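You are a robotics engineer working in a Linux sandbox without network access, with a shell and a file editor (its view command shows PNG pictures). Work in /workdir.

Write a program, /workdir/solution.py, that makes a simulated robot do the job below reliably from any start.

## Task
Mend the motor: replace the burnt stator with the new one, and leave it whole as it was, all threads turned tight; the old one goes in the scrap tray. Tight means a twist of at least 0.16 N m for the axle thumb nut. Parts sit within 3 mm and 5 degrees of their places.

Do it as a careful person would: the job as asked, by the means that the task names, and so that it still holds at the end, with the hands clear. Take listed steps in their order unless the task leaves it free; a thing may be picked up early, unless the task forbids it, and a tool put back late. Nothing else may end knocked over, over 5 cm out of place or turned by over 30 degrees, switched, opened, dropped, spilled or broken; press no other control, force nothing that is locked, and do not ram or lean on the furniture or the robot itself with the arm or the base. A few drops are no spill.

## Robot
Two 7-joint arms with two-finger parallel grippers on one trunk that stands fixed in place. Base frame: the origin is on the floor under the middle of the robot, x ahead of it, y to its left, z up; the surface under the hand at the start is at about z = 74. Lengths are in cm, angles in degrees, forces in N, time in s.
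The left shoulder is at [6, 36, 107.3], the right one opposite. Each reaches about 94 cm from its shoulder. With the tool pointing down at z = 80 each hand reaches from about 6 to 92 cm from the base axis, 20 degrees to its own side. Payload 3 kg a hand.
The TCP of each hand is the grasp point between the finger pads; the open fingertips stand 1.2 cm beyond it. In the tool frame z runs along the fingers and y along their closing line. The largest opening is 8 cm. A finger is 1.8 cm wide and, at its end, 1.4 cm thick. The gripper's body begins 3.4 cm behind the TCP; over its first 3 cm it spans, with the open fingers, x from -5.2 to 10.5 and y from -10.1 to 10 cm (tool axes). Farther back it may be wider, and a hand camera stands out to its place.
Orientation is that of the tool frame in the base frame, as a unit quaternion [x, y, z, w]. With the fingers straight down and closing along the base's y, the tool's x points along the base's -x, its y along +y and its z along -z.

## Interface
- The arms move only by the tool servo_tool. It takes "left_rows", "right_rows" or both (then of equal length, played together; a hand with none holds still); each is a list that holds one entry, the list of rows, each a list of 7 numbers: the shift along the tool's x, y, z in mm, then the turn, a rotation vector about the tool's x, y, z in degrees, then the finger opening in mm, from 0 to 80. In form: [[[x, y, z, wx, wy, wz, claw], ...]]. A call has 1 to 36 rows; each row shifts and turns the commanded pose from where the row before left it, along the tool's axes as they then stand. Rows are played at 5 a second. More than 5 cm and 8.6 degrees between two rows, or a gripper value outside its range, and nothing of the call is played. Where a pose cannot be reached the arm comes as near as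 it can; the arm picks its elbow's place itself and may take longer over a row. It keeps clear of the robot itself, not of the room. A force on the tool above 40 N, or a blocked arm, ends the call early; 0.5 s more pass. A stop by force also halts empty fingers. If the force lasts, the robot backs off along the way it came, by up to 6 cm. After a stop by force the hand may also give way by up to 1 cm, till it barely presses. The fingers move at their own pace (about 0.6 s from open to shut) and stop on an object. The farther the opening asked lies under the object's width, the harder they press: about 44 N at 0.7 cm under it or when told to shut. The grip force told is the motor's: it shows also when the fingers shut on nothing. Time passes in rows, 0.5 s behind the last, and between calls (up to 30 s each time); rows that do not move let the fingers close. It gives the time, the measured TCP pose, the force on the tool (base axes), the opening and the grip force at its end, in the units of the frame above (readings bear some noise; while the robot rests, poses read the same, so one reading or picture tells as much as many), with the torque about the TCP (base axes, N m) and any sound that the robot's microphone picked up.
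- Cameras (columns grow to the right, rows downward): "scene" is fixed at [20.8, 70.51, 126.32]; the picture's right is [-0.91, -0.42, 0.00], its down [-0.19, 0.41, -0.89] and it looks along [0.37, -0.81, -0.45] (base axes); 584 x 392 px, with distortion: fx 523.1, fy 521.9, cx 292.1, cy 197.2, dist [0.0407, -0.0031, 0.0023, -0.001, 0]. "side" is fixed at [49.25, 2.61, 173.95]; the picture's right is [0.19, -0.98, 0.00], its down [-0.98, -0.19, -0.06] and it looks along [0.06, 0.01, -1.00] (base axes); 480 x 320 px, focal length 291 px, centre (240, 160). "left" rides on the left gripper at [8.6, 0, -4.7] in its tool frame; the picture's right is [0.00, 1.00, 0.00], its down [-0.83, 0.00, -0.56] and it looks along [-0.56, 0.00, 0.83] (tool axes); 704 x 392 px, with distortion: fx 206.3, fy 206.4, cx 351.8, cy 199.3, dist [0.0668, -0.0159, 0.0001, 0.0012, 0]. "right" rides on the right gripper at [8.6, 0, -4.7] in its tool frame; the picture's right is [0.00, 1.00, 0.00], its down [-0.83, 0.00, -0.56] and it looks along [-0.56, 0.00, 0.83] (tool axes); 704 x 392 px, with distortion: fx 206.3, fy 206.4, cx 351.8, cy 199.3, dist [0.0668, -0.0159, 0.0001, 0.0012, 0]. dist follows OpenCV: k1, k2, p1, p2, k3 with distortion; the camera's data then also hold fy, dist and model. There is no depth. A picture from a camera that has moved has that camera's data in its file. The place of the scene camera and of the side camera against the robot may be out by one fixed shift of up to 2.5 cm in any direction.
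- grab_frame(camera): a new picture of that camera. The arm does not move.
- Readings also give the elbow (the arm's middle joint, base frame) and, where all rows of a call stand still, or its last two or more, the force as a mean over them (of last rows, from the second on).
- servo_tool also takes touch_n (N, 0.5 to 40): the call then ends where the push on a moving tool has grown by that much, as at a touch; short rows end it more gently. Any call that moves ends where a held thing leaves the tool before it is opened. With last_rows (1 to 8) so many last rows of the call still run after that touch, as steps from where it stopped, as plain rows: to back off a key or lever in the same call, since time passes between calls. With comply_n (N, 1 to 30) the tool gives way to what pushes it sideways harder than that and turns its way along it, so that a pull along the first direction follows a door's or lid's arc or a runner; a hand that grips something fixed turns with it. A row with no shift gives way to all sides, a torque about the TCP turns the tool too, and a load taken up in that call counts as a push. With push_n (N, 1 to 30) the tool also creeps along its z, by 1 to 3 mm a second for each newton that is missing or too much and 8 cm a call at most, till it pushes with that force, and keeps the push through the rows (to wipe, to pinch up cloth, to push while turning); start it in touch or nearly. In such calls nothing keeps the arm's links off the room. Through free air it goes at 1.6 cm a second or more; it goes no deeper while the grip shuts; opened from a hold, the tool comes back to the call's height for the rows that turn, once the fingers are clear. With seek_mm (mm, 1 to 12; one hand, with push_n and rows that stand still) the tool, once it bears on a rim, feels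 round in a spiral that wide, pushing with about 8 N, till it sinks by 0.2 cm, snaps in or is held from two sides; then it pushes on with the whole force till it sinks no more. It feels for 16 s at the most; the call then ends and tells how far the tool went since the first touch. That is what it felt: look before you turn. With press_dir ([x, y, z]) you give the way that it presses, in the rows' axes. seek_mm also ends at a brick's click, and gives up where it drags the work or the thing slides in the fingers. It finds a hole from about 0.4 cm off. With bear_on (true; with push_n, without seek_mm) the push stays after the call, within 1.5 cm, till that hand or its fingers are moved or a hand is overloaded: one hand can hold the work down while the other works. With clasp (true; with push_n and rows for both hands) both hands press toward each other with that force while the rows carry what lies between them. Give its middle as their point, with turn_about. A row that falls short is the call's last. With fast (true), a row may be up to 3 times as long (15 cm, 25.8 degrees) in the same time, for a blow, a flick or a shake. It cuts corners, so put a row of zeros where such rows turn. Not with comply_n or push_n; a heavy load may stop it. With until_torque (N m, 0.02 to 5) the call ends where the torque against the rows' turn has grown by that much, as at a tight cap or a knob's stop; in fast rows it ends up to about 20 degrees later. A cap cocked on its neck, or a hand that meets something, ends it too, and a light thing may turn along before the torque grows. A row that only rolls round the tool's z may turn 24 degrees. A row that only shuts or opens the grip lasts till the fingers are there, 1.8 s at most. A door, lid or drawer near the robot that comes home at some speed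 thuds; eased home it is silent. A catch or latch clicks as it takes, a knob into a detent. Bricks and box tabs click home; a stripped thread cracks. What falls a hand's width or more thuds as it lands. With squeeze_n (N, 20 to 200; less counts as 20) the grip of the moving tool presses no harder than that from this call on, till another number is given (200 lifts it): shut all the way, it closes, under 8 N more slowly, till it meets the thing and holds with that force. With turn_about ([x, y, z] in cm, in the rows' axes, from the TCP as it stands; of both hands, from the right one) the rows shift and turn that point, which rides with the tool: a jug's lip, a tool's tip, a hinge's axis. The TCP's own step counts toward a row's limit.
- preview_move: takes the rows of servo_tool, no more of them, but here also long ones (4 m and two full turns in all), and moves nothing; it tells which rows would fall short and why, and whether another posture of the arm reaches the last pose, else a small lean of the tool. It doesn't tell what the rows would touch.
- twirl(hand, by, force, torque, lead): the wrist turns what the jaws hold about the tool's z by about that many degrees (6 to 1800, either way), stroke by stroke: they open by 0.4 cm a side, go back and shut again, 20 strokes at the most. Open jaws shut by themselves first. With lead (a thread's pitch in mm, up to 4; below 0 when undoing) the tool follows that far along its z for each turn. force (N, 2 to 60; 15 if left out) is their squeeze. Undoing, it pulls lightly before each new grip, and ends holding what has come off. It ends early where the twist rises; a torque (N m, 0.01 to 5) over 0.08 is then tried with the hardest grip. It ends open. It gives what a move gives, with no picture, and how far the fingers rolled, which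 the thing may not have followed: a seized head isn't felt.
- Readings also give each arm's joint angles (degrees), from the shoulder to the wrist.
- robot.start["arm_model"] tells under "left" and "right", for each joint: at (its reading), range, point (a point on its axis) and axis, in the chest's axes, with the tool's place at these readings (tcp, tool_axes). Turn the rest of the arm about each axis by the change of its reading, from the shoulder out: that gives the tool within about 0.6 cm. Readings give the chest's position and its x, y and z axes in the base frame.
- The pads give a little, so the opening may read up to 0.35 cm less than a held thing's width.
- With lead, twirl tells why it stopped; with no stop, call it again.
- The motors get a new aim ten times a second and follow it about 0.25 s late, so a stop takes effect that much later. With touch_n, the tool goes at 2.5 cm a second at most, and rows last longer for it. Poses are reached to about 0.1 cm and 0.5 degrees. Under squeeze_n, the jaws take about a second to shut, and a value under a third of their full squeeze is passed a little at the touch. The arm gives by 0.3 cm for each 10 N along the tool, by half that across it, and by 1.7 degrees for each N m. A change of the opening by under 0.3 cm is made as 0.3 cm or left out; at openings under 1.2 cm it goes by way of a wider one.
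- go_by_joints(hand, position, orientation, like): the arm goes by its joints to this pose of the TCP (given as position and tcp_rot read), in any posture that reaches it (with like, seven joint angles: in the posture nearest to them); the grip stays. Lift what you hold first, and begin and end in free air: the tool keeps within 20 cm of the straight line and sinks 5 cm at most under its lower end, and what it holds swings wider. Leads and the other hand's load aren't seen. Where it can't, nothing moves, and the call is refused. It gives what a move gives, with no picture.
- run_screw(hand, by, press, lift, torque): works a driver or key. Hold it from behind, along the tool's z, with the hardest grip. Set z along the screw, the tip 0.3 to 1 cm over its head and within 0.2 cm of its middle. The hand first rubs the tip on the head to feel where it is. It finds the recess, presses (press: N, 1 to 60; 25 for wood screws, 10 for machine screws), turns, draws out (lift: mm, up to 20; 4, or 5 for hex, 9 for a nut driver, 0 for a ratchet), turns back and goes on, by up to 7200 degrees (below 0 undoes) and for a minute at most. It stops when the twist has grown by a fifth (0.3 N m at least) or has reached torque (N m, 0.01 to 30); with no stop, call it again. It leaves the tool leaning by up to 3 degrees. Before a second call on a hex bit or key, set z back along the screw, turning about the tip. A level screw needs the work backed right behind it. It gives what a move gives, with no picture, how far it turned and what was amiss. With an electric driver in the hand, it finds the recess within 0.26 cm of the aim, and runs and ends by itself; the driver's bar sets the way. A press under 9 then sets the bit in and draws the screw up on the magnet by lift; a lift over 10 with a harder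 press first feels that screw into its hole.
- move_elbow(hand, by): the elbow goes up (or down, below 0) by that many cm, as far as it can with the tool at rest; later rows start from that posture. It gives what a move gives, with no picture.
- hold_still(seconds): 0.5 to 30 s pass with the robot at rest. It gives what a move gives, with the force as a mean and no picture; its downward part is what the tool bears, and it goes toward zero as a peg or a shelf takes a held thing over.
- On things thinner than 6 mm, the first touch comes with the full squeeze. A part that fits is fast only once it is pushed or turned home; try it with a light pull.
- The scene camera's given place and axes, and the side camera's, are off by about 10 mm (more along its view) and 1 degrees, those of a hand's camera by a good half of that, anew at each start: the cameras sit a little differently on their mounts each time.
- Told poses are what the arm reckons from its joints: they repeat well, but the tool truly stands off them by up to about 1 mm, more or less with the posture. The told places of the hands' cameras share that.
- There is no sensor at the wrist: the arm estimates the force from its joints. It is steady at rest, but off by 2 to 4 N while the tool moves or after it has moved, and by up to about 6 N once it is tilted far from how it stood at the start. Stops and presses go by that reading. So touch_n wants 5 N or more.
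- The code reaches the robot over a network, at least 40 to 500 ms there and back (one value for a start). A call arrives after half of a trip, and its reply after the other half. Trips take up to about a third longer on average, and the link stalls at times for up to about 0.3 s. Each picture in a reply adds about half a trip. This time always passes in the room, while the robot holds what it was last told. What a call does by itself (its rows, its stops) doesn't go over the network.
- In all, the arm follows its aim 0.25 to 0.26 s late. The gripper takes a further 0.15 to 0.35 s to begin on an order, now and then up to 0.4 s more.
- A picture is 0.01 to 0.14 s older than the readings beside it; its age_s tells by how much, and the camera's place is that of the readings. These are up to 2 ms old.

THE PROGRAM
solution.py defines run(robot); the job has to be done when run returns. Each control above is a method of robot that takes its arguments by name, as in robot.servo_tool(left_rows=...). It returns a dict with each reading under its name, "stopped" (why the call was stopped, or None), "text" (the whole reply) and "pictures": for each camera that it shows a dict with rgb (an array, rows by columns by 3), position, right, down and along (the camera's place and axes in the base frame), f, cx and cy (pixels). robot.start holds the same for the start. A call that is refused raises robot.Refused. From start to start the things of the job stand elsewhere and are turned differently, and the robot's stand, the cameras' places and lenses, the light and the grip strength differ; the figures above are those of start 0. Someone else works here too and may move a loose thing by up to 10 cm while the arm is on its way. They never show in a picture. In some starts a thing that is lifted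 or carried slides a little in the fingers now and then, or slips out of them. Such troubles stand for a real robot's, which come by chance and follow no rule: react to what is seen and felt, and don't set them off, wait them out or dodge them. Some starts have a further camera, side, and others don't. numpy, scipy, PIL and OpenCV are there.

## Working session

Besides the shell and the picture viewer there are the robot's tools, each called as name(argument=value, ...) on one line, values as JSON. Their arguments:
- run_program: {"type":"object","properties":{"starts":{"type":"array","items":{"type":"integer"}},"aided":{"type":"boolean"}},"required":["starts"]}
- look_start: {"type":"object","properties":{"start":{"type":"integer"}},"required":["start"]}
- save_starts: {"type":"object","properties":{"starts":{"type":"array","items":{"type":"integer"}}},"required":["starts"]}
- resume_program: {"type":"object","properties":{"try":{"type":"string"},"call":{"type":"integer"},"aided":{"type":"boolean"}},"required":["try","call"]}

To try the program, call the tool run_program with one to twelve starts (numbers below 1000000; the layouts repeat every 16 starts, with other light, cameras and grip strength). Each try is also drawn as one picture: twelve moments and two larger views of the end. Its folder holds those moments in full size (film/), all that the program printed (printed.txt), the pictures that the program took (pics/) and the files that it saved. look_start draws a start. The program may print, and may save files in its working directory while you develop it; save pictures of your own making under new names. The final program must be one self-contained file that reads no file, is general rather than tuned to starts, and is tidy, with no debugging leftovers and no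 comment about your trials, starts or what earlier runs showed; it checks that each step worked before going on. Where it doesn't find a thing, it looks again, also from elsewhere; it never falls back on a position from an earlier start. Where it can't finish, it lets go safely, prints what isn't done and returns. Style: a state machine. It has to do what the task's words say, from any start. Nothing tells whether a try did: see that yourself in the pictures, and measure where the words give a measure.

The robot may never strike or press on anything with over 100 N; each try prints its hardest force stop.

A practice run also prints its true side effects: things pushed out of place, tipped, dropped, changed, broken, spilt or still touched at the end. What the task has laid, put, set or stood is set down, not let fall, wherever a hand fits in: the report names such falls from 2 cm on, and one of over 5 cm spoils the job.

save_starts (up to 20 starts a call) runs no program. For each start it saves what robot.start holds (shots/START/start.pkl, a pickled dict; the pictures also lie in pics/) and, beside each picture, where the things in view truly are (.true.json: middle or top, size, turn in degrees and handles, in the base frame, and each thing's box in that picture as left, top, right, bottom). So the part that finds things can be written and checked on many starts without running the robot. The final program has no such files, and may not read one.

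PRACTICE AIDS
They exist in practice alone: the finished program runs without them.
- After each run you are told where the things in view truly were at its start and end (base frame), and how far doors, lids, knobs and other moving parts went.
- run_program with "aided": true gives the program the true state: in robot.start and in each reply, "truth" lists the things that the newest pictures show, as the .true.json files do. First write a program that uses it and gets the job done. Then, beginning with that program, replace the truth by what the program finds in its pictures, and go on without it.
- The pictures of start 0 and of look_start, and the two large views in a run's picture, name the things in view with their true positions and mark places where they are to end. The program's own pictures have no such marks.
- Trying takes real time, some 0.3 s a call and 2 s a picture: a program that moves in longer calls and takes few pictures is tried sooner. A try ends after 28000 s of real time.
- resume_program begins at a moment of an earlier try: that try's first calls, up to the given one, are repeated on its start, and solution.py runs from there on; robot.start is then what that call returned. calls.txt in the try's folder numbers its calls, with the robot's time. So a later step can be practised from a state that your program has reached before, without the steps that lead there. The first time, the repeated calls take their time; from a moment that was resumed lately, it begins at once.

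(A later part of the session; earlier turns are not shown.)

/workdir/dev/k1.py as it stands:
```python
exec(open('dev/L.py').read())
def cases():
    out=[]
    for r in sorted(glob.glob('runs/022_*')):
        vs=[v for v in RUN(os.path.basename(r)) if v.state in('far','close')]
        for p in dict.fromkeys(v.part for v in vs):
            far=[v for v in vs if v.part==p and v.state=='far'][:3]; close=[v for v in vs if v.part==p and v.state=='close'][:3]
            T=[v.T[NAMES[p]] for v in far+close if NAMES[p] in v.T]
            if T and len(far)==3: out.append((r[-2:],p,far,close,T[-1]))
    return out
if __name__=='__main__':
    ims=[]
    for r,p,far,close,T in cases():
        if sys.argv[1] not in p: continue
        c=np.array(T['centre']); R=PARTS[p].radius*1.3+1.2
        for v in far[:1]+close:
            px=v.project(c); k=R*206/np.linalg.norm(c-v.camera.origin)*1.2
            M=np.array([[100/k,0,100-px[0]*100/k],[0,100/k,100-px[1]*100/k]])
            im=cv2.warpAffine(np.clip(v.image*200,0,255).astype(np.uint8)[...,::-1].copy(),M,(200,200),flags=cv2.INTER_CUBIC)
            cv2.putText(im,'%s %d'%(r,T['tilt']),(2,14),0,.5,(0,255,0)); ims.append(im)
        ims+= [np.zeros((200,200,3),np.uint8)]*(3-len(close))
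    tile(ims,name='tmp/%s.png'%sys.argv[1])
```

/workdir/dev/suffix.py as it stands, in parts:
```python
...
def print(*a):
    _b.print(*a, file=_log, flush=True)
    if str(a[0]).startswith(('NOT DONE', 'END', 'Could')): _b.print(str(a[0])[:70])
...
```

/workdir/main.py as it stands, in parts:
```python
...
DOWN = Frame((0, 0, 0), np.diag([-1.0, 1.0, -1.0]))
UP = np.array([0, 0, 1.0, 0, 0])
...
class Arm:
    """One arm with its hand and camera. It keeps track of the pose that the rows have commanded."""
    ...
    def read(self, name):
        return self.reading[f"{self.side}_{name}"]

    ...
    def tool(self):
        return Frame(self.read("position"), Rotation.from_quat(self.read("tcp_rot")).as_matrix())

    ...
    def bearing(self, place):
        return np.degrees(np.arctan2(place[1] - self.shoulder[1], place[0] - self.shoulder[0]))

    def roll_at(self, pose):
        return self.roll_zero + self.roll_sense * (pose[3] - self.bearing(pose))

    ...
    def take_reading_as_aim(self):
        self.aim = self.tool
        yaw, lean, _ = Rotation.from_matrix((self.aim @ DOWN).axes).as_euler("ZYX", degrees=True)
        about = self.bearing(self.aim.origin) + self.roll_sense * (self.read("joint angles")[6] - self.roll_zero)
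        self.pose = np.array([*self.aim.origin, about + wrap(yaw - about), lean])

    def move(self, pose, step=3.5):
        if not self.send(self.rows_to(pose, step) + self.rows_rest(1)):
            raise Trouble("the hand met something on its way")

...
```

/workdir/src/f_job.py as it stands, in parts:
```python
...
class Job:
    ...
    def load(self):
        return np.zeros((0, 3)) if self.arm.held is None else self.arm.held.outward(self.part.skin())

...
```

```bash
cd /workdir && sed -n 1,140p runs/028_start121/log.txt | cut -c1-230; sed -n 350,375p runs/028_start121/calls.txt | cut -c1-330
```

```text
[0 t0] survey 
[4 t3] measure 
   tray v022 True [52.35 12.86 74.01] y-1.5 t0 T [([52.0, 13.0], -90.0)]
   stand [ 50.49 -11.03  74.01] y0.0 t0 tray [52.35 12.86 74.01] y-1.5 t0 leaflet [70.9  -7.9  74.01] y-13.0 t0 right [-0.33  0.02  0.13 -0.43 -0.36 -0.19] range [-75, 125]
[22 t39] find new stator
   spot v032 new stator [ 58.42 -15.48  74.01] y-12.5 t0 T ([58.4, -15.5], 74.0, 78.0, 0)
   identify v032 new stator at [ 58.29 -15.53  75.31] -> [ 58.42 -15.48  74.01] y-12.5 t0 T ([58.4, -15.5], 74.0, 78.0, 0)
[32 t54] unscrew thumb nut
   threaded False h 8.65
[84 t154] park thumb nut
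   parking [62.52 -5.03 75.34  0.    0.22] 4.52
   spot v091 thumb nut [62.53 -5.05 74.01] y-112.8 t0 T ([62.5, -5.0], 74.0, 158.0, 0)
[91 t168] pick collar
   grasp [ 50.49 -11.03  82.41 -22.46   0.  ] 3.62 right
[100 t181] park collar
   parking [ 50.54 -29.03  75.43   0.     0.09] 3.62
   spot v108 collar [ 50.49 -29.05  74.01] y22.0 t0 T ([50.5, -29.0], 74.0, -69.0, 0)
[108 t193] pick bell
   grasp [ 50.49 -11.03  80.41 -14.96   0.  ] 7.6 right
      [115]  ['heard: pop']
[115 t206] park bell
   parking [ 42.52 -37.02  75.72   0.    -0.27] 7.6
   spot v123 bell [ 42.57 -37.02  74.01] y45.0 t0 T ([42.5, -37.0], 74.0, -75.0, 0)
[123 t219] pick burnt stator
   grasp [ 50.49 -11.03  80.21   0.04   0.  ] 6.6 right
[130 t233] scrap burnt stator
   tray v133 True [52.41 13.03 74.01] y-0.1 t0 T [([52.0, 13.0], -90.0)]
   tray v141 True [52.05 12.97 74.01] y-0.0 t0 T [([52.0, 13.0], -90.0)]
   spot v141 burnt stator [52.36 12.92 74.41] y28.2 t0 T ([52.4, 12.9], 74.4, -62.0, 0)
[141 t250] pick new stator
   grasp [ 58.42 -15.48  75.41 167.48   0.  ] 6.6 right
   spot v144 new stator [ 58.43 -15.52  74.01] y-12.0 t0 T ([58.4, -15.5], 74.0, 78.0, 0)
[150 t267] fit_on new stator
   elbow right -14 [ 31.4  -41.32 127.1 ] -> [28.28, -31.0, 130.6]
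   load v154 True [-0.02  0.    1.36] -> [-0.04 -0.    1.36] turn 0.4 [ 50.52 -10.99  84.26] y179.5 t0 T ([50.5, -11.0], 84.2, -90.0, 0) stand d [0.07 0.02] 0.90 yaw -0 gap 4.62
   spot v161 new stator [ 50.53 -11.03  78.82] y179.9 t0 T ([50.5, -11.0], 78.8, -90.0, 0)
[161 t286] pick bell
   grasp [ 42.57 -37.02  75.71   0.02   0.  ] 7.6 right
   spot v165 bell [ 42.49 -37.02  74.01] y44.8 t0 T ([42.5, -37.0], 74.0, -75.0, 0)
[173 t303] fit_on bell
      [174] stopped in row 7 (right hand): the held thing left the tool; the commanded pose is now the measured one 
Setback in 'fit_on' (bell): it slipped from the fingers
[174 t305] recover bell
[175 t307] find bell
   spot v189 bell None T ([38.1, -22.1], 74.0, -79.0, 0)
   identify v189 bell at [ 44.42 -29.32  76.11] -> None T ([38.1, -22.1], 74.0, -79.0, 0)
   elbow right 10 [ 14.69 -24.71 136.69] -> [14.69, -24.71, 136.69]
   elbow right 10 [ 14.39 -23.9  136.38] -> [14.39, -23.9, 136.38]
   spot v195 bell None T ([38.1, -22.1], 74.0, -79.0, 0)
   identify v195 bell at [ 44.72 -27.22  76.11] -> None T ([38.1, -22.1], 74.0, -79.0, 0)
   spot v200 bell None T ([38.1, -22.1], 74.0, -79.0, 0)
   identify v200 bell at [48.62 -7.42 82.51] -> None T ([38.1, -22.1], 74.0, -79.0, 0)
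   spot v210 bell None T ([38.1, -22.1], 74.0, -79.0, 0)
   identify v210 bell at [49.29  5.77 77.71] -> None T ([38.1, -22.1], 74.0, -79.0, 0)
   elbow right 10 [ 14.77 -13.78 129.58] -> [14.77, -13.78, 129.58]
   elbow right 10 [ 15.41 -12.49 127.91] -> [15.41, -12.49, 127.91]
   spot v215 bell None T ([38.1, -22.1], 74.0, -79.0, 0)
   identify v215 bell at [49.59  7.87 76.11] -> None T ([38.1, -22.1], 74.0, -79.0, 0)
   spot v220 bell None T ([38.1, -22.1], 74.0, -79.0, 0)
   identify v220 bell at [48.99  3.97 79.31] -> None T ([38.1, -22.1], 74.0, -79.0, 0)
   elbow right 9 [ 14.5 -15.6 131.3] -> [14.5, -15.6, 131.3]
   elbow right -13 [ 15.11 -45.41 137.22] -> [15.11, -45.41, 137.22]
   elbow right -12 [ 18.49 -43.29 136.6 ] -> [18.49, -43.29, 136.6]
   spot v230 bell [ 38.15 -22.18  74.01] y41.6 t0 T ([38.1, -22.1], 74.0, -79.0, 0)
   identify v230 bell at [ 38.29 -21.53  75.71] -> [ 38.15 -22.18  74.01] y41.6 t0 T ([38.1, -22.1], 74.0, -79.0, 0)
[230 t397] pick bell
   grasp [ 38.15 -22.18  75.71  -3.42   0.  ] 7.6 right
   spot v233 bell [ 38.1  -22.17  74.01] y41.4 t0 T ([38.1, -22.1], 74.0, -79.0, 0)
[238 t412] fit_on bell
   elbow right -14 [ 21.5 -44.6 134.7] -> [20.4, -39.01, 136.49]
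   load v242 True [-0.03  0.    1.68] -> [0.04 0.   1.68] turn -0.0 [ 50.45 -11.    84.33] y30.0 t0 T ([50.5, -11.0], 84.3, -90.0, 0) stand d [-0.    0.02] 0.84 yaw -15 gap 5.62
   press seek [ 50.5  -11.02  80.52] under 4.83 ['h: [-0.01, -0.02, -2.69]']
      [248] stopped in row 11 (right hand): the force on the tool changed by as much as was asked; the commanded pose now  ['heard: snap']
   press 25 [-1.0, -0.9, -0.7] [ 50.46 -11.01  80.39] under 4.70 []
   spot v251 bell [ 50.5  -10.99  78.72] y25.5 t0 T ([50.5, -11.0], 78.7, -91.0, 0)
[251 t432] pick collar
   grasp [ 50.49 -29.05  75.41  -0.54   0.  ] 3.62 right
   elbow right -17 [ 28.28 -43.3  130.  ] -> [25.49, -37.11, 133.5]
   spot v256 collar [ 50.47 -29.04  74.01] y22.0 t0 T ([50.5, -29.0], 74.0, -69.0, 0)
[261 t446] fit_on collar
   elbow right -15 [ 24.22 -48.6  131.3 ] -> [24.21, -41.28, 133.91]
   load v265 True [-0.02  0.    1.38] -> [-0.01  0.01  1.63] turn 0.0 [ 50.57 -11.04  84.1 ] y-0.3 t0 T ([50.6, -11.0], 84.1, -90.0, 0) stand d [ 0.03 -0.02] 0.82 yaw -22 gap 1.58
   spot v271 collar [ 50.49 -11.03  81.01] y0.2 t0 T ([50.5, -11.0], 81.0, -90.0, 0)
[271 t460] pick thumb nut
   grasp [62.53 -5.05 75.41 -0.3   0.  ] 4.52 right
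   elbow right -15 [ 26.22 -41.3  132.41] -> [23.22, -35.4, 135.01]
   spot v275 thumb nut [62.49 -5.07 74.01] y-112.8 t0 T ([62.5, -5.0], 74.0, 158.0, 0)
[280 t473] fit_on thumb nut
   elbow right -19 [ 36.68 -40.79 117.19] -> [36.11, -38.62, 119.8]
   load v284 True [-0.02  0.    1.47] -> [-0.01  0.07  1.47] turn 0.0 [ 50.42 -11.12  84.3 ] y12.5 t0 T ([50.5, -11.1], 84.3, -77.0, 0) stand d [-0.03 -0.03] 0.78 yaw 125 gap 2.53
[287 t484] start_thread thumb nut
   threaded True h 8.55
[291 t490] screw_down thumb nut
     step M -0.02 gap 2.54 F 32
     step M -0.07 gap 2.54 F 33
     step M 0.02 gap 2.54 F 33
     step M -0.02 gap 2.54 F 32
     step M 0.02 gap 2.54 F 32
     step M -0.06 gap 2.54 F 32
     step M 0.14 gap 2.54 F 32
     step M 0.10 gap 2.54 F 33
     step M 0.15 gap 2.54 F 32
   resists False
     step M 0.07 gap 2.63 F 40
     step M -0.12 gap 2.54 F 36
     step M 0.49 gap 2.56 F 37
     step M 0.41 gap 2.66 F 41
   resists True
   spot v356 thumb nut [ 50.47 -11.07  81.95] y-135.3 t0 T ([50.5, -11.0], 81.9, -78.0, 0)
[356 t605] inspect thumb nut
   elbow right -21 [ 28.52 -47.49 128.01] -> [22.29, -34.9, 135.59]
Setback in 'inspect' (burnt stator): the arm fell short of its pose
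[359 t610] recover burnt stator
[360 t611] find burnt stator
   elbow right -23 [ 38.61 -36.91 108.61] -> [38.58, -36.9, 109.3]
   elbow right -23 [ 38.6  -36.9  109.68] -> [38.4, -36.8, 111.59]
   elbow right -22 [ 38.4  -36.78 111.21] -> [38.39, -36.79, 111.62]
   elbow right -22 [ 38.4  -36.81 111.21] -> [38.29, -36.78, 111.7]
   spot v371 burnt stator [52.38 12.85 74.41] y0.0 t0 T ([52.4, 12.9], 74.4, -62.0, 0)
   identify v371 burnt stator at [52.06 12.62 75.71] -> [52.38 12.85 74.41] y0.0 t0 T ([52.4, 12.9], 74.4, -62.0, 0)
[371 t619] inspect thumb nut
   elbow right -22 [ 38.48 -36.9  110.7 ] -> [38.41, -36.89, 111.2]
Setback in 'inspect' (burnt stator): the arm fell short of its pose
[373 t622] recover burnt stator
[374 t623] find burnt stator
   elbow right -22 [ 38.41 -36.89 111.2 ] -> [38.41, -36.89, 111.2]
   elbow right -22 [ 38.39 -36.9  111.3 ] -> [38.39, -36.9, 111.3]
   elbow right -22 [ 38.39 -36.9  111.3 ] -> [38.39, -36.9, 111.3]
   elbow right -22 [ 38.39 -36.9  111.3 ] -> [38.4, -36.8, 111.69]
   spot v384 burnt stator [52.37 12.9  74.41] y0.0 t0 T ([52.4, 12.9], 74.4, -62.0, 0)
   identify v384 burnt stator at [52.08 12.55 75.71] -> [52.14 12.57 75.27] y-24.1 t2 T ([52.4, 12.9], 74.4, -62.0, 0)
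[384 t630] pick burnt stator
   grasp [52.12 12.55 76.59 35.92  0.  ] 6.612601471290561 right
   elbow right -22 [ 38.5  -36.81 110.59] -> [38.41, -36.78, 111.41]
Setback in 'pick' (burnt stator): the arm fell short of its pose
[386 t634] recover burnt stator
[387 t635] find burnt stator
   elbow right -22 [ 38.39 -36.8  111.01] -> [38.39, -36.8, 111.01]
   elbow right -22 [ 38.4 -37.  111. ] -> [38.41, -37.0, 111.5]
   elbow right -22 [ 38.41 -37.   111.09] -> [38.39, -36.99, 111.6]
350 598.8 s servo_tool
351 600.0 s servo_tool
352 601.1 s servo_tool
353 602.1 s servo_tool
354 602.9 s servo_tool
355 604.6 s servo_tool
356 604.7 s grab_frame
357 606.4 s move_elbow
358 607.4 s servo_tool
359 610.1 s servo_tool
360 611.1 s servo_tool
361 612.0 s move_elbow
362 613.0 s servo_tool
363 613.7 s servo_tool
364 614.7 s move_elbow
365 615.5 s servo_tool
366 615.5 s grab_frame
367 616.6 s move_elbow
368 617.4 s servo_tool
369 618.3 s move_elbow
370 619.0 s servo_tool
371 619.1 s grab_frame
372 621.2 s move_elbow
373 622.0 s servo_tool
374 622.9 s servo_tool
375 623.8 s move_elbow
```

```bash
cd /workdir && ls shots | head -30; ls dev; python3 - <<'P'
import pickle,numpy as np,glob
np.set_printoptions(precision=2,suppress=True,linewidth=200)
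s=pickle.load(open(sorted(glob.glob('shots/*/start.pkl'))[0],'rb'))
for side in ('left','right'):
    m=s['arm_model'][side]
    for k,v in m.items(): print(side,k,v)
P
```

```text
0
1
10
11
12
13
14
15
2
3
4
5
6
7
8
9
L.py
c1.py
c2.py
c3.py
cam0.py
dims.py
e1.py
e2.py
e3.py
e4.py
e5.py
e6.py
e7.py
e8.py
ed.py
fit0.py
g1.py
g2.py
g3.py
g4.py
k1.py
k2.py
k3.py
k4.py
k5.py
k6.py
k7.py
k8.py
k9.py
lg.sh
lib0.py
lib1.py
m1.py
m2.py
m3.py
m4.py
m5.py
m6.py
m7.py
m8.py
m9.py
n1.py
n2.py
n3.py
p1.py
p2.py
suffix.py
t1.py
t2.py
t3.py
t4.py
t5.py
t6.py
t7.py
t8.py
t9.py
toss.py
toss2.py
v1.py
x_seek.py
x_seek2.py
x_snap.py
x_tight.py
left at [12.38, -11.69, 6.41, 130.86, 1.48, 60.76, 17.94]
left range [[-164.0, 164.0], [-99.0, 99.0], [-164.0, 164.0], [6.0, 174.0], [-164.0, 164.0], [-33.0, 179.0], [-209.0, 119.0]]
left point [[6.0, 36.0, 0.0], [6.0, 36.0, 0.0], [-0.25, 37.37, 30.94], [7.39, 34.75, 32.61], [43.04, 22.99, 21.05], [43.04, 22.99, 21.05], [51.41, 20.28, 10.35]]
left axis [[0.0, 0.0, -1.0], [0.2144, 0.9768, 0.0], [0.1979, -0.0434, -0.9793], [0.3199, 0.9472, 0.0226], [-0.8302, 0.2687, 0.4884], [0.3079, 0.9514, 0.0], [-0.0001, 0.0, 1.0]]
left slides [False, False, False, False, False, False, False]
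left tcp [51.41, 20.28, 0.35]
left tool_axes [[-1.0, 0.0, -0.0001], [0.0, 1.0, 0.0], [0.0001, 0.0, -1.0]]
right at [14.73, 3.61, 4.77, 110.8, -0.31, 65.6, 19.61]
right range [[-164.0, 164.0], [-99.0, 99.0], [-164.0, 164.0], [6.0, 174.0], [-164.0, 164.0], [-33.0, 179.0], [-209.0, 119.0]]
right point [[6.0, -36.0, 0.0], [6.0, -36.0, 0.0], [7.92, -35.49, 31.54], [15.68, -32.74, 31.02], [51.85, -19.9, 22.67], [51.85, -19.9, 22.67], [60.14, -16.94, 11.97]]
right axis [[0.0, 0.0, 1.0], [-0.2543, 0.9671, 0.0], [0.0609, 0.016, 0.998], [-0.3337, 0.9427, 0.0052], [0.8578, 0.306, -0.413], [-0.3358, 0.9419, 0.0004], [0.0, 0.0004, -1.0]]
right slides [False, False, False, False, False, False, False]
right tcp [60.14, -16.93, 1.97]
right tool_axes [[-1.0, -0.0002, 0.0], [-0.0002, 1.0, 0.0004], [0.0, 0.0004, -1.0]]
```

```bash
cd /workdir && cp main.py tmp/main_028.py && cat main.py > solution.py && cat >> solution.py <<'P'


def run(robot):
    np.set_printoptions(precision=1, suppress=True, linewidth=200)
    class R:
        def __getattr__(s, k): return getattr(robot, k)
    r = R(); st = dict(robot.start)
    print([k for k in st])
    arm = Arm(robot, "right")
    def pj(t): print(t, 'J', np.array(arm.read("joint angles")), 'elbow', np.array(arm.read("elbow")), 'at', arm.tool.origin, 'yaw %.0f' % (arm.tool @ DOWN).yaw)
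    pj('start')
    for k in range(3):
        arm.reading = robot.move_elbow(hand="right", by=10); arm.take_reading_as_aim(); pj('elbow'); print(arm.reading['text'][:200])
    goal = np.array([56, 13, 88, 0, 0.])
    start = arm.pose.copy()
    for k in range(1, 9):
        try: arm.move(start + (goal - start) * k / 8)
        except Trouble as t: print(t)
        pj(k)
P
```

```text
(no output)
```

resume_program(try="028_start121", call=356)

```text
start 121: the program ran to its end; ended at 617 s after 11 calls; force stops 0; side effects: none; picture: runs/029_start121/film.png
truly, at the start (base frame, cm): new stator middle [58.4, -15.5, 74.7], turned 78.0 degrees; brass collar middle [50.5, -11.0, 81.5], turned -90.0 degrees; motor bell middle [50.5, -11.0, 79.9], turned -90.0 degrees; axle thumb nut middle [50.5, -11.0, 82.6], turned -90.0 degrees; burnt stator middle [50.5, -11.0, 79.5], turned -90.0 degrees; scrap tray top [52.0, 13.0, 74.4], turned -90.0 degrees; scrap tray middle [52.0, 13.0, 75.5], turned -90.0 degrees; leaflet middle [79.7, -10.0, 87.3], turned -103.0 degrees
truly, at the end (base frame, cm): new stator middle [50.5, -11.0, 79.5], turned -90.0 degrees; brass collar middle [50.5, -11.0, 81.5], turned -90.0 degrees; motor bell middle [50.5, -11.0, 79.9], turned -91.0 degrees; axle thumb nut middle [50.5, -11.0, 82.6], turned -78.0 degrees; burnt stator middle [52.4, 12.9, 75.1], turned -62.0 degrees; scrap tray top [52.0, 13.0, 74.4], turned -90.0 degrees; scrap tray middle [52.0, 13.0, 75.5], turned -90.0 degrees; leaflet middle [79.7, -10.0, 87.3], turned -103.0 degrees
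['stopped', 'text', 'time', 'left_position', 'left_tcp_rot', 'left_wrist_force', 'left_moment', 'left_finger_gap', 'left_grasp_force', 'left_joint angles', 'left_elbow', 'right_position', 'right_tcp_rot', 'right_wrist_force', 'right_moment', 'right_finger_gap', 'right_grasp_force', 'right_joint angles', 'right_elbow', 'chest position', 'chest axes', 'taken', 'pictures', 'arm_model']
start J [ 134.7  -45.2 -105.5  130.9  -59.5   52.9    1.9] elbow [ 28.5 -47.5 128. ] at [ 50.4 -11.   87.4] yaw 67
elbow J [ 163.6  -17.9 -135.8  134.7  -22.4   34.4  -21.7] elbow [ 22.3 -34.8 135.6] at [ 50.5 -11.   87.4] yaw 67
time: 606.4
left_position: [36.96, 36.0, 107.76]
left_tcp_rot: [0.0, 1.0, 0.0, 0.0]
left_wrist_force: [0.5, -1.5, 1.7]
left_moment: [0.13, 0.1, 0.01]
left_finger_gap: 8.0
left_grasp_force: 0.1
left_jo
elbow J [ 163.6  -17.9 -135.7  134.7  -22.6   34.5  -21.6] elbow [ 22.3 -34.8 135.6] at [ 50.5 -11.   87.4] yaw 67
time: 607.2
left_position: [36.96, 35.99, 107.76]
left_tcp_rot: [0.0, 1.0, 0.0, 0.0]
left_wrist_force: [0.5, -1.5, 1.8]
left_moment: [0.15, 0.09, 0.03]
left_finger_gap: 8.0
left_grasp_force: 0.1
left_
elbow J [ 163.6  -17.9 -135.7  134.7  -22.6   34.5  -21.6] elbow [ 22.3 -34.8 135.5] at [ 50.5 -11.   87.4] yaw 67
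time: 608.1
left_position: [36.97, 35.99, 107.76]
left_tcp_rot: [0.0, 1.0, 0.0, 0.0]
left_wrist_force: [0.5, -1.4, 1.8]
left_moment: [0.12, 0.12, 0.03]
left_finger_gap: 8.0
left_grasp_force: 0.1
left_
1 J [ 164.9  -22.2 -134.   130.   -26.9   37.4   -7.8] elbow [ 24.2 -34.8 134.4] at [51.2 -8.  87.5] yaw 58
2 J [ 163.8  -28.2 -129.9  124.9  -33.2   41.2    6.4] elbow [ 26.6 -35.4 132.7] at [51.8 -5.  87.6] yaw 50
3 J [ 163.8  -34.6 -126.1  119.4  -39.6   45.9   20.2] elbow [ 28.9 -35.7 130.5] at [52.6 -2.1 87.7] yaw 42
4 J [ 163.7  -42.8 -121.2  113.3  -47.4   52.2   34.4] elbow [ 31.6 -36.1 127.6] at [53.3  1.  87.7] yaw 33
5 J [ 163.7  -53.3 -114.6  106.7  -56.8   60.7   48.1] elbow [ 34.4 -36.5 123.4] at [53.9  4.  87.8] yaw 25
6 J [ 163.8  -69.6 -103.6   99.2  -71.2   74.3   60.9] elbow [ 37.3 -36.8 116.5] at [54.6  7.  87.8] yaw 17
the arm fell short of its pose
7 J [163.8 -86.2 -91.2  96.2 -86.3  88.2  66.7] elbow [ 38.6 -36.9 109.2] at [54.9  8.2 88. ] yaw 13
the arm fell short of its pose
8 J [163.8 -86.2 -91.3  96.2 -86.3  88.3  66.7] elbow [ 38.6 -36.9 109.2] at [54.9  8.2 87.9] yaw 13
```

```bash
cd /workdir && grep -l go_by_joints runs/*/solution.py dev/*.py | head; for r in runs/026_start104 runs/027_start104; do echo == $r; tail -25 $r/solution.py | cut -c1-220; cat $r/printed.txt | cut -c1-250 | tail -30; done
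```

```text
runs/026_start104/solution.py
== runs/026_start104
        arm.grip(NUT_OPEN, bearing=True)
        return twist > 1.25 * NUT_TWIST


def run(robot):
    Job(robot).work()

np.set_printoptions(precision=0, suppress=True, linewidth=200)
def run(robot):
    arms=[Arm(robot,s) for s in('left','right')]
    print(robot.start['arm_model']['right']['range'])
    def say(a,t): print(t,a.side[0],a.tool.origin,np.array(a.read('joint angles')),np.array(a.read('elbow')),'%.1f'%a.reading['time'])
    def home(a):
        q=Rotation.from_matrix(tool_frame(a.rest).axes).as_quat()
        like=list(a.read('joint angles')); like[0]=like[2]=like[4]=0; like[1]=-45; like[6]=a.roll_at(a.rest)
        try: a.reading=robot.go_by_joints(hand=a.side,position=a.rest[:3].tolist(),orientation=q.tolist(),like=[float(x) for x in like])
        except robot.Refused as e: print('refused',e); return
        a.take_reading_as_aim(); say(a,'home'); print('   ',a.reading['stopped'],a.pose,a.reading['text'][:150].replace('\n','|'))
    for a in arms: home(a)
    a=arms[1]
    for p in ((69,13,90,0,0),(68,-19,90,-90,0),(45,4,90,90,0),(72,-1,92,110,0)):
        a.move((*p[:2],106,*p[3:])) if a.stretch((*p[:2],106,*p[3:]))<71 else a.move(a.within_reach((*p[:2],106,*p[3:])))
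        a.move(p); say(a,'out')
        a.move(a.within_reach((*p[:2],106,*p[3:]))); say(a,'up')
        home(a)
[[-164.0, 164.0], [-99.0, 99.0], [-164.0, 164.0], [6.0, 174.0], [-164.0, 164.0], [-33.0, 179.0], [-209.0, 119.0]]
home l [ 37.  36. 108.] [-30. -50.  27. 156.  21.  72. -20.] [ -9.  23. 133.] 2.0
    None [ 37.  36. 108.  -0.   0.] time: 2.0|left_position: [37.0, 36.0, 107.77]|left_tcp_rot: [0.001, 1.0, 0.0, -0.001]|left_wrist_force: [1.1, -1.6, -1.8]|left_moment: [0.4, -0.01, 0.
home r [ 37. -36. 108.] [-34. -52.  30. 156.  24.  73. -22.] [ -8. -21. 132.] 4.2
    None [ 37. -36. 108.   0.  -0.] time: 4.2|left_position: [37.04, 35.99, 107.79]|left_tcp_rot: [0.001, 1.0, 0.0, -0.002]|left_wrist_force: [0.7, -1.2, -1.4]|left_moment: [0.28, 0.03, 
out r [69. 13. 90.] [-124.  -72.  131.   41.   47.   80.   26.] [ 29. -13. 112.] 10.3
up r [ 67.  12. 106.] [-124.  -60.  129.   38.   42.   93.   27.] [ 28. -15. 119.] 12.1
home r [ 37. -36. 108.] [-71. -80.  51. 152.  50.  98. -49.] [  2.  -5. 118.] 16.1
    None [ 37. -36. 108.  -0.   0.] time: 16.1|left_position: [37.02, 35.99, 107.78]|left_tcp_rot: [0.001, 1.0, 0.0, -0.002]|left_wrist_force: [1.0, -1.2, -0.4]|left_moment: [0.27, 0.12,
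out r [ 68. -19.  90.] [-104.  -82.   91.  100.   83.   87.   66.] [ 21.  -8. 111.] 21.1
up r [ 68. -19. 106.] [-106.  -72.   80.   92.   72.   99.   69.] [ 22. -10. 118.] 23.1
home r [ 37. -36. 108.] [-59. -68.  46. 154.  42.  87. -40.] [ -3. -10. 124.] 26.4
    None [ 37. -36. 108.   0.  -0.] time: 26.4|left_position: [37.0, 35.99, 107.78]|left_tcp_rot: [0.001, 1.0, 0.0, -0.002]|left_wrist_force: [-1.0, 0.0, -0.5]|left_moment: [0.14, 0.03, 
out r [45.  4. 90.] [-63. -54. 102. 120.  62.  63. -83.] [  1.  -9. 124.] 31.4
up r [ 45.   4. 106.] [-56. -48.  84. 114.  49.  79. -78.] [ -0. -12. 129.] 33.1
home r [ 37. -36. 108.] [-34. -52.  30. 156.  24.  73. -22.] [ -8. -21. 132.] 35.4
    None [ 37. -36. 108.   0.  -0.] time: 35.4|left_position: [37.01, 35.98, 107.78]|left_tcp_rot: [0.001, 1.0, 0.0, -0.002]|left_wrist_force: [0.7, 0.6, -2.0]|left_moment: [-0.01, 0.1, 
out r [72. -1. 92.] [ -1.  55.  45.  71. -38.  69. -65.] [ 35. -31. 121.] 40.9
up r [ 72.  -1. 106.] [  2.  48.  47.  60. -33.  84. -69.] [ 33. -29. 124.] 42.6
home r [ 37. -36. 108.] [-71. -80.  51. 152.  50.  98. -49.] [  2.  -5. 118.] 47.0
    None [ 37. -36. 108.   0.  -0.] time: 47.0|left_position: [37.01, 36.0, 107.78]|left_tcp_rot: [0.001, 1.0, 0.0, -0.002]|left_wrist_force: [1.3, -0.2, -2.2]|left_moment: [0.17, 0.19, 
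== runs/027_start104
                twist = min(at_wrist, arm.read("grasp_force") * NUT_FLAT)
            if twist > 1.25 * NUT_TWIST:
                break
        arm.grip(NUT_OPEN, bearing=True)
        return twist > 1.25 * NUT_TWIST


def run(robot):
    Job(robot).work()

np.set_printoptions(precision=0, suppress=True, linewidth=200)
def run(robot):
    arms=[Arm(robot,s) for s in('left','right')]
    def say(a,t): print(t,a.side[0],a.tool.origin,np.array(a.read('joint angles'))[:4],np.array(a.read('elbow')))
    def tuck(a):
        a.reading=robot.move_elbow(hand=a.side,by=10); a.take_reading_as_aim()
    for a in arms: a.move(a.rest); say(a,'rest')
    a=arms[1]; via=a.rest+(34,0,-3,0,0)
    for mode in ('via','viatuck'):
      for p in ((69,13,90,0,0),(68,-19,90,-90,0),(45,4,90,90,0),(72,-1,92,110,0)):
        up=a.within_reach((*p[:2],105,*p[3:]))
        a.move(up); a.move(p); say(a,'out')
        a.move(up); a.move(via); say(a,' via')
        if mode=='viatuck': tuck(a); say(a,' tuck')
        a.move(a.rest); say(a,'  rest')
rest l [ 37.  36. 108.] [  2. -45.  -2. 157.] [-10.  37. 136.]
rest r [ 37. -36. 108.] [  5. -45.  -4. 157.] [-10. -38. 136.]
out r [69. 13. 90.] [32. 63. 13. 45.] [ 32. -18. 114.]
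 via r [ 71. -36. 105.] [-4. 19.  4. 97.] [ 24. -36. 135.]
  rest r [ 37. -36. 108.] [ -5. -45.   4. 157.] [-10. -34. 135.]
out r [ 68. -19.  90.] [ -4.  30.  22. 106.] [ 29. -35. 131.]
 via r [ 71. -36. 105.] [-26.  21.  30.  97.] [ 24. -40. 134.]
  rest r [ 37. -36. 108.] [-25. -48.  22. 157.] [-10. -25. 134.]
out r [45.  4. 90.] [  3.  22.  43. 124.] [ 23. -30. 134.]
 via r [ 71. -36. 105.] [-22.  21.  26.  96.] [ 24. -40. 134.]
  rest r [ 37. -36. 108.] [-20. -47.  18. 157.] [-10. -28. 135.]
out r [72. -1. 92.] [ 8. 49. 30. 72.] [ 34. -28. 122.]
 via r [ 71. -36. 105.] [-11.  19.  13.  97.] [ 24. -38. 134.]
  rest r [ 37. -36. 108.] [-11. -46.  10. 157.] [-10. -31. 135.]
out r [69. 13. 90.] [27. 66. 26. 43.] [ 33. -18. 114.]
 via r [ 71. -36. 105.] [-25.  21.  28.  97.] [ 24. -40. 134.]
 tuck r [ 71. -36. 105.] [-25.  21.  28.  97.] [ 24. -40. 134.]
  rest r [ 37. -36. 108.] [-23. -48.  21. 157.] [-10. -26. 134.]
out r [ 68. -19.  90.] [-13.  32.  31. 105.] [ 29. -37. 130.]
 via r [ 71. -36. 105.] [-33.  23.  38.  96.] [ 24. -42. 134.]
 tuck r [ 71. -36. 105.] [-22.  21.  26.  96.] [ 24. -40. 134.]
  rest r [ 37. -36. 108.] [-19. -47.  17. 157.] [-10. -28. 135.]
out r [45.  4. 90.] [  8.  20.  38. 125.] [ 22. -29. 135.]
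 via r [ 71. -36. 105.] [-13.  19.  15.  97.] [ 24. -38. 134.]
 tuck r [ 71. -36. 105.] [-13.  19.  15.  96.] [ 24. -38. 134.]
  rest r [ 37. -36. 108.] [-14. -46.  12. 157.] [-10. -30. 135.]
out r [72. -1. 92.] [11. 48. 25. 73.] [ 33. -27. 123.]
 via r [ 71. -36. 105.] [-5. 19.  6. 96.] [ 24. -37. 134.]
 tuck r [ 71. -36. 105.] [-5. 19.  6. 96.] [ 24. -37. 134.]
  rest r [ 37. -36. 108.] [ -5. -45.   5. 157.] [-10. -34. 135.]
```

```bash
cd /workdir && cat main.py > solution.py && cat >> solution.py <<'P'


def run(robot):
    np.set_printoptions(precision=1, suppress=True, linewidth=200)
    arm = Arm(robot, "right")
    def pj(t): print(t, 'J', np.array(arm.read("joint angles")), 'elbow', np.array(arm.read("elbow")), 'at', arm.tool.origin, 'yaw %.0f' % (arm.tool @ DOWN).yaw, 't', arm.reading['time'])
    pj('start')
    arm.move((50.5, -11, 104, 67, 0)); pj('up')
    arm.move((70, -36, 107, 0, 0)); pj('stretched')
    def unwind():
        like = [0, 20, 0, 97, 0, 77, 0]
        arm.reading = robot.go_by_joints(hand="right", position=arm.read("position"), orientation=arm.read("tcp_rot"), like=like)
        arm.take_reading_as_aim(); pj('joints'); print(arm.reading['stopped'])
    unwind()
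    for k in range(2):
        arm.reading = robot.move_elbow(hand="right", by=10); arm.take_reading_as_aim(); pj('elbow')
    unwind()
    goal = np.array([56, 13, 88, 0, 0.])
    arm.move(goal + 15 * UP); pj('over')
    arm.move(goal); pj('tray')
    arm.move(goal + 15 * UP); pj('over')
    for p in ((50, -11, 104, 0, 0), (45, -30, 104, 0, 0), (60, 0, 104, 0, 0), (65, -20, 104, 0, 0)):
        arm.move(p); pj('at')
        j = list(arm.read('joint angles')); j[0] = arm.bearing(p); j[2] = j[4] = 0; j[6] = arm.roll_at(p)
        arm.reading = robot.go_by_joints(hand="right", position=arm.read("position"), orientation=arm.read("tcp_rot"), like=[float(x) for x in j])
        arm.take_reading_as_aim(); pj('joints'); print(arm.reading['stopped'])
P
```

```text
(no output)
```

resume_program(try="028_start121", call=356)

```text
start 121: the program ran to its end; ended at 638 s after 17 calls; force stops 0; side effects: none; picture: runs/030_start121/film.png
truly, at the start (base frame, cm): new stator middle [58.4, -15.5, 74.7], turned 78.0 degrees; brass collar middle [50.5, -11.0, 81.5], turned -90.0 degrees; motor bell middle [50.5, -11.0, 79.9], turned -90.0 degrees; axle thumb nut middle [50.5, -11.0, 82.6], turned -90.0 degrees; burnt stator middle [50.5, -11.0, 79.5], turned -90.0 degrees; scrap tray top [52.0, 13.0, 74.4], turned -90.0 degrees; scrap tray middle [52.0, 13.0, 75.5], turned -90.0 degrees; leaflet middle [79.7, -10.0, 87.3], turned -103.0 degrees
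truly, at the end (base frame, cm): new stator middle [50.5, -11.0, 79.5], turned -90.0 degrees; brass collar middle [50.5, -11.0, 81.5], turned -90.0 degrees; motor bell middle [50.5, -11.0, 79.9], turned -91.0 degrees; axle thumb nut middle [50.5, -11.0, 82.6], turned -78.0 degrees; burnt stator middle [52.4, 12.9, 75.1], turned -62.0 degrees; scrap tray top [52.0, 13.0, 74.4], turned -90.0 degrees; leaflet middle [79.7, -10.0, 87.3], turned -103.0 degrees; scrap tray middle [52.0, 13.0, 75.5], turned -90.0 degrees
start J [ 134.7  -45.2 -105.5  130.9  -59.5   52.9    1.9] elbow [ 28.5 -47.5 128. ] at [ 50.5 -11.1  87.4] yaw 67 t 604.7
up J [119.5 -41.5 -79.6 125.1 -43.7  70.6  -6.2] elbow [ 22.8 -49.3 131.9] at [ 50.6 -11.  104.1] yaw 67 t 606.5
stretched J [ 122.6  -38.9 -106.2   94.8  -37.9   76.3   22.7] elbow [ 24.3 -49.9 130.5] at [ 70.1 -36.  106.8] yaw 0 t 609.3
joints J [  8.8  16.6 -10.   97.2   3.2  66.5  -2.3] elbow [ 22.8 -34.8 135.3] at [ 70.1 -36.  106.8] yaw 0 t 613.3
None
elbow J [  8.9  16.5 -10.   97.3   3.2  66.5  -2.3] elbow [ 22.8 -34.8 135.3] at [ 70.1 -36.  106.8] yaw 0 t 614.1
elbow J [  8.9  16.6 -10.   97.3   3.2  66.5  -2.3] elbow [ 22.8 -34.8 135.3] at [ 70.1 -36.  106.8] yaw 0 t 615.0
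joints J [  8.9  16.6 -10.   97.3   3.2  66.5  -2.3] elbow [ 22.8 -34.8 135.3] at [ 70.1 -36.  106.8] yaw 0 t 615.8
None
over J [39.  29.3  6.8 83.6 -3.6 67.4 46.3] elbow [ 22.9 -21.  130.8] at [ 56.  13. 103.] yaw 0 t 619.7
tray J [39.3 39.2  6.1 90.3 -4.9 50.9 47.1] elbow [ 25.8 -18.6 126.6] at [56. 13. 88.] yaw 0 t 621.5
over J [38.9 29.3  7.  83.5 -3.7 67.5 46.3] elbow [ 22.9 -21.  130.9] at [ 55.9  13.  103. ] yaw 0 t 623.3
at J [ 27.7  -5.2   2.  129.7   0.1  55.2  29.9] elbow [ 10.6 -33.3 139.5] at [ 50.  -10.9 104. ] yaw -0 t 625.6
joints J [ 53.3  -5.7 -23.2 129.6  -2.8  55.3  32.2] elbow [ 11.3 -34.4 139.5] at [ 50.  -10.9 104. ] yaw -0 t 627.1
None
at J [ 40.4 -28.7 -30.6 148.5 -16.6  57.7  22.3] elbow [  1.9 -45.  138.4] at [ 45. -30. 104.] yaw -0 t 629.1
joints J [ 32.8 -26.9 -23.3 148.8 -12.2  56.8  18.8] elbow [  1.4 -42.8 138.9] at [ 45.  -29.9 104. ] yaw -0 t 630.1
None
at J [ 43.3  19.  -11.   98.    4.1  63.4  31.3] elbow [ 20.1 -24.8 134.5] at [ 59.9  -0.1 104. ] yaw -0 t 633.0
joints J [  7.1  21.4  30.5  97.6 -11.8  64.4  41.3] elbow [ 23.5 -29.6 134.1] at [ 59.9  -0.1 104. ] yaw -0 t 635.0
None
at J [ -7.3  13.3  24.  107.4  -6.   60.2  19.3] elbow [ 20.9 -34.5 136.3] at [ 65. -20. 104.] yaw -0 t 637.1
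joints J [-12.   13.8  29.2 107.4  -7.6  60.4  20.4] elbow [ 21.1 -35.1 136.3] at [ 65.  -20.1 104. ] yaw -0 t 638.0
None
```

```bash
cd /workdir && cat dev/n3.py dev/k2.py | head -60; grep -h "   tray" runs/02[58]_start*/log.txt | sed 's/  */ /g' | head -90
```

```text
exec(open('dev/k2.py').read().split(chr(10)+"if __name__")[0])
v=RV('runs/028_start124/v174.pkl'); b,P=bench_of(v); print(b.tray.origin,b.tray.yaw,v.tool.origin,v.mount)
(score, guess), = search([v], TRAY_MARKS, np.array([*b.tray.origin[:2], b.table]), 12, 0.5, range(-90, 90, 5), b.hidden())
f,sh=fit([v], tray_outline, guess, SLIDING_TURNING, (10, 6, 3)); print(score,guess.origin,guess.yaw,f.origin,f.yaw,sh)
tile([show(v,tray_outline,f,2,30),show(v,tray_outline,Frame.at(82,13,b.table),2,30)])
exec(open('dev/k1.py').read().split(chr(10)+"if __name__")[0])
def bench_of(v,skip=None):
    b=Bench(); d=v.d; b.stand=v.stand; b.tray=Frame.at(*d['tray'][0],d['tray'][1]); b.leaflet=d['leaflet'] and Frame.at(*d['leaflet'][0],d['leaflet'][1])
    for p in b.parts:
        k=d['known'][p.name]; p.frame=None if k is None or p.name==skip else Frame(*k)
    return b,{p.name:p for p in b.parts}
if __name__=='__main__':
  ims=[]
  for r,p,far,close,T in cases():
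    b,P=bench_of(far[0],p); part=P[p]; c=np.array(T['centre']); out=[]
    for vs,mid,reach in ((far[:1],far[0].tool.origin,22),(far[:2],far[0].tool.origin,22),(far,far[0].tool.origin,22),(close[:1],c,13),(close,c,3)):
        f=b.spot(part,vs,mid,reach) if vs else None
        out.append('   -   ' if f is None else '%4.1f/%.1f'%(apart(f.origin,c),f.origin[2]+part.height/2-c[2]))
    print(r,'%-12s'%p,'%3d'%T['tilt'],'h%.1f'%(c[2]-b.table),*out)
    if p=='thumb nut' and close:
      for v in close:
        px=v.project(c); k=3*206/np.linalg.norm(c-v.camera.origin)*1.2; M=np.array([[66/k,0,66-px[0]*66/k],[0,66/k,66-px[1]*66/k]])
        ims.append(cv2.warpAffine((np.dstack([v.colours['blue'],v.colours['steel'],v.colours['table']*.5])*255).astype(np.uint8),M,(133,133)))
  tile(ims)
 tray v021 True [67.21 12.86 74.02] y-0.5 t0 T [([67.0, 13.0], -90.0)]
 tray v132 True [67.46 13.17 74.02] y0.1 t0 T [([67.0, 13.0], -90.0)]
 tray v140 True [67.04 13.1 74.02] y0.1 t0 T [([67.0, 13.0], -90.0)]
 tray v296 True [67.04 13.1 74.02] y0.1 t0 T [([67.0, 13.0], -90.0)]
 tray v021 True [72.2 22.78 74.04] y-0.2 t0 T [([72.0, 23.0], -90.0)]
 tray v141 True [72.61 23. 74.04] y-0.1 t0 T [([72.0, 23.0], -90.0)]
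 tray v149 True [72.05 23. 74.04] y-0.1 t0 T [([72.0, 23.0], -90.0)]
 tray v296 True [73.15 22.93 74.04] y-1.0 t0 T [([72.0, 23.0], -90.0)]
 tray v021 True [77.24 18.4 74.03] y-0.7 t0 T [([77.0, 18.0], -90.0)]
 tray v162 True [77.74 18.9 74.03] y0.0 t0 T [([77.0, 18.0], -90.0)]
 tray v164 True [78.74 17.4 74.03] y-90.0 t0 T [([77.0, 18.0], -90.0)]
 tray v166 True [77.13 18.01 74.03] y0.0 t0 T [([77.0, 18.0], -90.0)]
 tray v168 True [77.39 17.97 74.03] y-0.1 t0 T [([77.0, 18.0], -90.0)]
 tray v176 True [76.98 18.07 74.03] y0.3 t0 T [([77.0, 18.0], -90.0)]
 tray v321 True [78.3 18.01 74.03] y-0.0 t0 T [([77.0, 18.0], -90.0)]
 tray v021 True [77. 23. 74.] y0.0 t0 T [([77.0, 23.0], -90.0)]
 tray v142 True [77.6 22.2 74. ] y0.0 t0 T [([77.0, 23.0], -90.0)]
 tray v144 True [77.45 22.01 74. ] y0.2 t0 T [([77.0, 23.0], -90.0)]
 tray v152 True [77.06 22.96 74. ] y-0.1 t0 T [([77.0, 23.0], -90.0)]
 tray v308 True [76.89 22.77 74. ] y-0.0 t0 T [([77.0, 23.0], -90.0)]
 tray v021 True [77. 23.5 74.04] y0.0 t0 T [([77.0, 23.0], -90.0)]
 tray v138 True [77.52 22.87 74.04] y-0.0 t0 T [([77.0, 23.0], -90.0)]
 tray v140 True [77.25 23.09 74.04] y0.0 t0 T [([77.0, 23.0], -90.0)]
 tray v148 True [77.05 22.99 74.04] y-0.1 t0 T [([77.0, 23.0], -90.0)]
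 tray v305 True [76.82 22.93 74.04] y0.2 t0 T [([77.0, 23.0], -90.0)]
 tray v328 True [76.8 22.92 74.04] y0.3 t0 T [([77.0, 23.0], -90.0)]
 tray v021 True [52.29 12.9 73.97] y-1.1 t0 T [([52.0, 13.0], -90.0)]
 tray v134 True [52.43 13.08 73.97] y0.1 t0 T [([52.0, 13.0], -90.0)]
 tray v142 True [51.97 13.06 73.97] y-0.1 t0 T [([52.0, 13.0], -90.0)]
 tray v270 True [51.98 13.08 73.97] y0.1 t0 T [([52.0, 13.0], -90.0)]
 tray v025 True [65.52 4.45 74.2 ] y-0.9 t0 T [([65.4, 4.5], 89.0)]
 tray v021 True [77.02 17.8 74. ] y1.5 t0 T [([77.0, 18.0], -90.0)]
 tray v162 True [77.63 17.9 74. ] y-0.2 t0 T [([77.0, 18.0], -90.0)]
 tray v164 True [77.43 18.05 74. ] y-0.0 t0 T [([77.0, 18.0], -90.0)]
 tray v172 True [77.05 17.97 74. ] y-0.1 t0 T [([77.0, 18.0], -90.0)]
 tray v326 True [78.33 17.82 74. ] y-0.6 t0 T [([77.0, 18.0], -90.0)]
 tray v021 True [82. 13. 74.01] y0.0 t0 T [([82.0, 13.0], -90.0)]
 tray v211 True [82.21 13.04 74.01] y0.1 t0 T [([82.0, 13.0], -90.0)]
 tray v219 True [82.24 12.97 74.01] y-0.2 t0 T [([82.0, 13.0], -90.0)]
 tray v395 True [81.8 12.92 74.01] y0.9 t0 T [([82.0, 13.0], -90.0)]
 tray v021 True [77.06 18.02 74.01] y3.0 t0 T [([77.0, 18.0], -90.0)]
 tray v167 True [77.56 17.97 74.01] y-0.1 t0 T [([77.0, 18.0], -90.0)]
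 tray v169 True [77.35 18.01 74.01] y0.1 t0 T [([77.0, 18.0], -90.0)]
 tray v177 True [77.13 18.09 74.01] y-0.1 t0 T [([77.0, 18.0], -90.0)]
 tray v325 True [76.86 17.9 74.01] y-0.1 t0 T [([77.0, 18.0], -90.0)]
 tray v021 True [77.09 12.86 74. ] y0.4 t0 T [([77.0, 13.0], -90.0)]
 tray v159 True [77.29 12.97 74. ] y0.2 t0 T [([77.0, 13.0], -90.0)]
 tray v167 True [77.01 12.98 74. ] y0.2 t0 T [([77.0, 13.0], -90.0)]
 tray v314 True [76.87 12.95 74. ] y-0.4 t0 T [([77.0, 13.0], -90.0)]
 tray v021 True [77. 13. 74.] y0.0 t0 T [([77.0, 13.0], -90.0)]
 tray v161 True [77.5 12. 74. ] y0.0 t0 T [([77.0, 13.0], -90.0)]
 tray v163 True [77.6 12.98 74. ] y0.0 t0 T [([77.0, 13.0], -90.0)]
 tray v165 True [77.53 12.98 74. ] y0.0 t0 T [([77.0, 13.0], -90.0)]
 tray v173 True [77.03 13.03 74. ] y0.0 t0 T [([77.0, 13.0], -90.0)]
 tray v306 True [76.8 13.02 74. ] y-0.3 t0 T [([77.0, 13.0], -90.0)]
 tray v026 True [65.54 4.41 74.2 ] y-0.7 t0 T [([65.4, 4.5], 89.0)]
 tray v157 True [65.9 4.39 74.2 ] y-0.3 t0 T [([65.4, 4.5], 89.0)]
 tray v165 True [65.51 4.4 74.2 ] y-0.6 t0 T [([65.4, 4.5], 89.0)]
 tray v355 True [65.5 4.4 74.2] y-0.5 t0 T [([65.4, 4.5], 89.0)]
 tray v022 True [67.02 22.87 73.99] y2.6 t0 T [([67.0, 23.0], -90.0)]
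 tray v139 True [67.55 22.92 73.99] y-0.1 t0 T [([67.0, 23.0], -90.0)]
 tray v141 True [67.28 22.92 73.99] y-0.0 t0 T [([67.0, 23.0], -90.0)]
 tray v149 True [66.91 22.96 73.99] y-0.1 t0 T [([67.0, 23.0], -90.0)]
 tray v277 True [66.86 22.91 73.99] y-0.2 t0 T [([67.0, 23.0], -90.0)]
 tray v022 True [72.17 18.09 73.97] y-0.9 t0 T [([72.0, 18.0], -90.0)]
 tray v141 True [72.17 18.59 73.97] y0.0 t0 T [([72.0, 18.0], -90.0)]
 tray v149 True [72.03 17.9 73.97] y-0.3 t0 T [([72.0, 18.0], -90.0)]
 tray v320 True [71.84 17.86 73.97] y0.3 t0 T [([72.0, 18.0], -90.0)]
 tray v022 True [72.24 8.35 74.1 ] y0.6 t0 T [([72.0, 8.0], -90.0)]
 tray v133 True [72.24 7.85 74.1 ] y0.0 t0 T [([72.0, 8.0], -90.0)]
 tray v141 True [72.18 8.09 74.1 ] y-0.2 t0 T [([72.0, 8.0], -90.0)]
 tray v288 True [72.18 8.06 74.1 ] y0.0 t0 T [([72.0, 8.0], -90.0)]
 tray v022 True [67. 13. 74.02] y0.0 t0 T [([67.0, 13.0], -90.0)]
 tray v137 True [67.63 13.06 74.02] y0.1 t0 T [([67.0, 13.0], -90.0)]
 tray v139 True [67.5 12.94 74.02] y0.2 t0 T [([67.0, 13.0], -90.0)]
 tray v147 True [67.11 12.97 74.02] y0.1 t0 T [([67.0, 13.0], -90.0)]
 tray v298 True [67.14 12.95 74.02] y-0.0 t0 T [([67.0, 13.0], -90.0)]
 tray v022 True [77.13 17.8 74.08] y2.3 t0 T [([77.0, 18.0], -90.0)]
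 tray v164 True [77.35 17.8 74.08] y-0.1 t0 T [([77.0, 18.0], -90.0)]
 tray v172 True [77.03 17.86 74.08] y-0.1 t0 T [([77.0, 18.0], -90.0)]
 tray v312 True [78.4 17.89 74.08] y-0.7 t0 T [([77.0, 18.0], -90.0)]
 tray v022 True [77.25 22.77 74.03] y0.1 t0 T [([77.0, 23.0], -90.0)]
 tray v144 True [77.64 22.97 74.03] y0.0 t0 T [([77.0, 23.0], -90.0)]
 tray v152 True [77.13 22.97 74.03] y0.0 t0 T [([77.0, 23.0], -90.0)]
 tray v329 True [77.04 22.84 74.03] y-0.3 t0 T [([77.0, 23.0], -90.0)]
 tray v022 True [52.35 12.86 74.01] y-1.5 t0 T [([52.0, 13.0], -90.0)]
 tray v133 True [52.41 13.03 74.01] y-0.1 t0 T [([52.0, 13.0], -90.0)]
 tray v141 True [52.05 12.97 74.01] y-0.0 t0 T [([52.0, 13.0], -90.0)]
 tray v022 True [65.48 4.41 74. ] y-0.7 t0 T [([65.4, 4.5], 89.0)]
 tray v151 True [65.69 4.45 74. ] y-0.6 t0 T [([65.4, 4.5], 89.0)]
```

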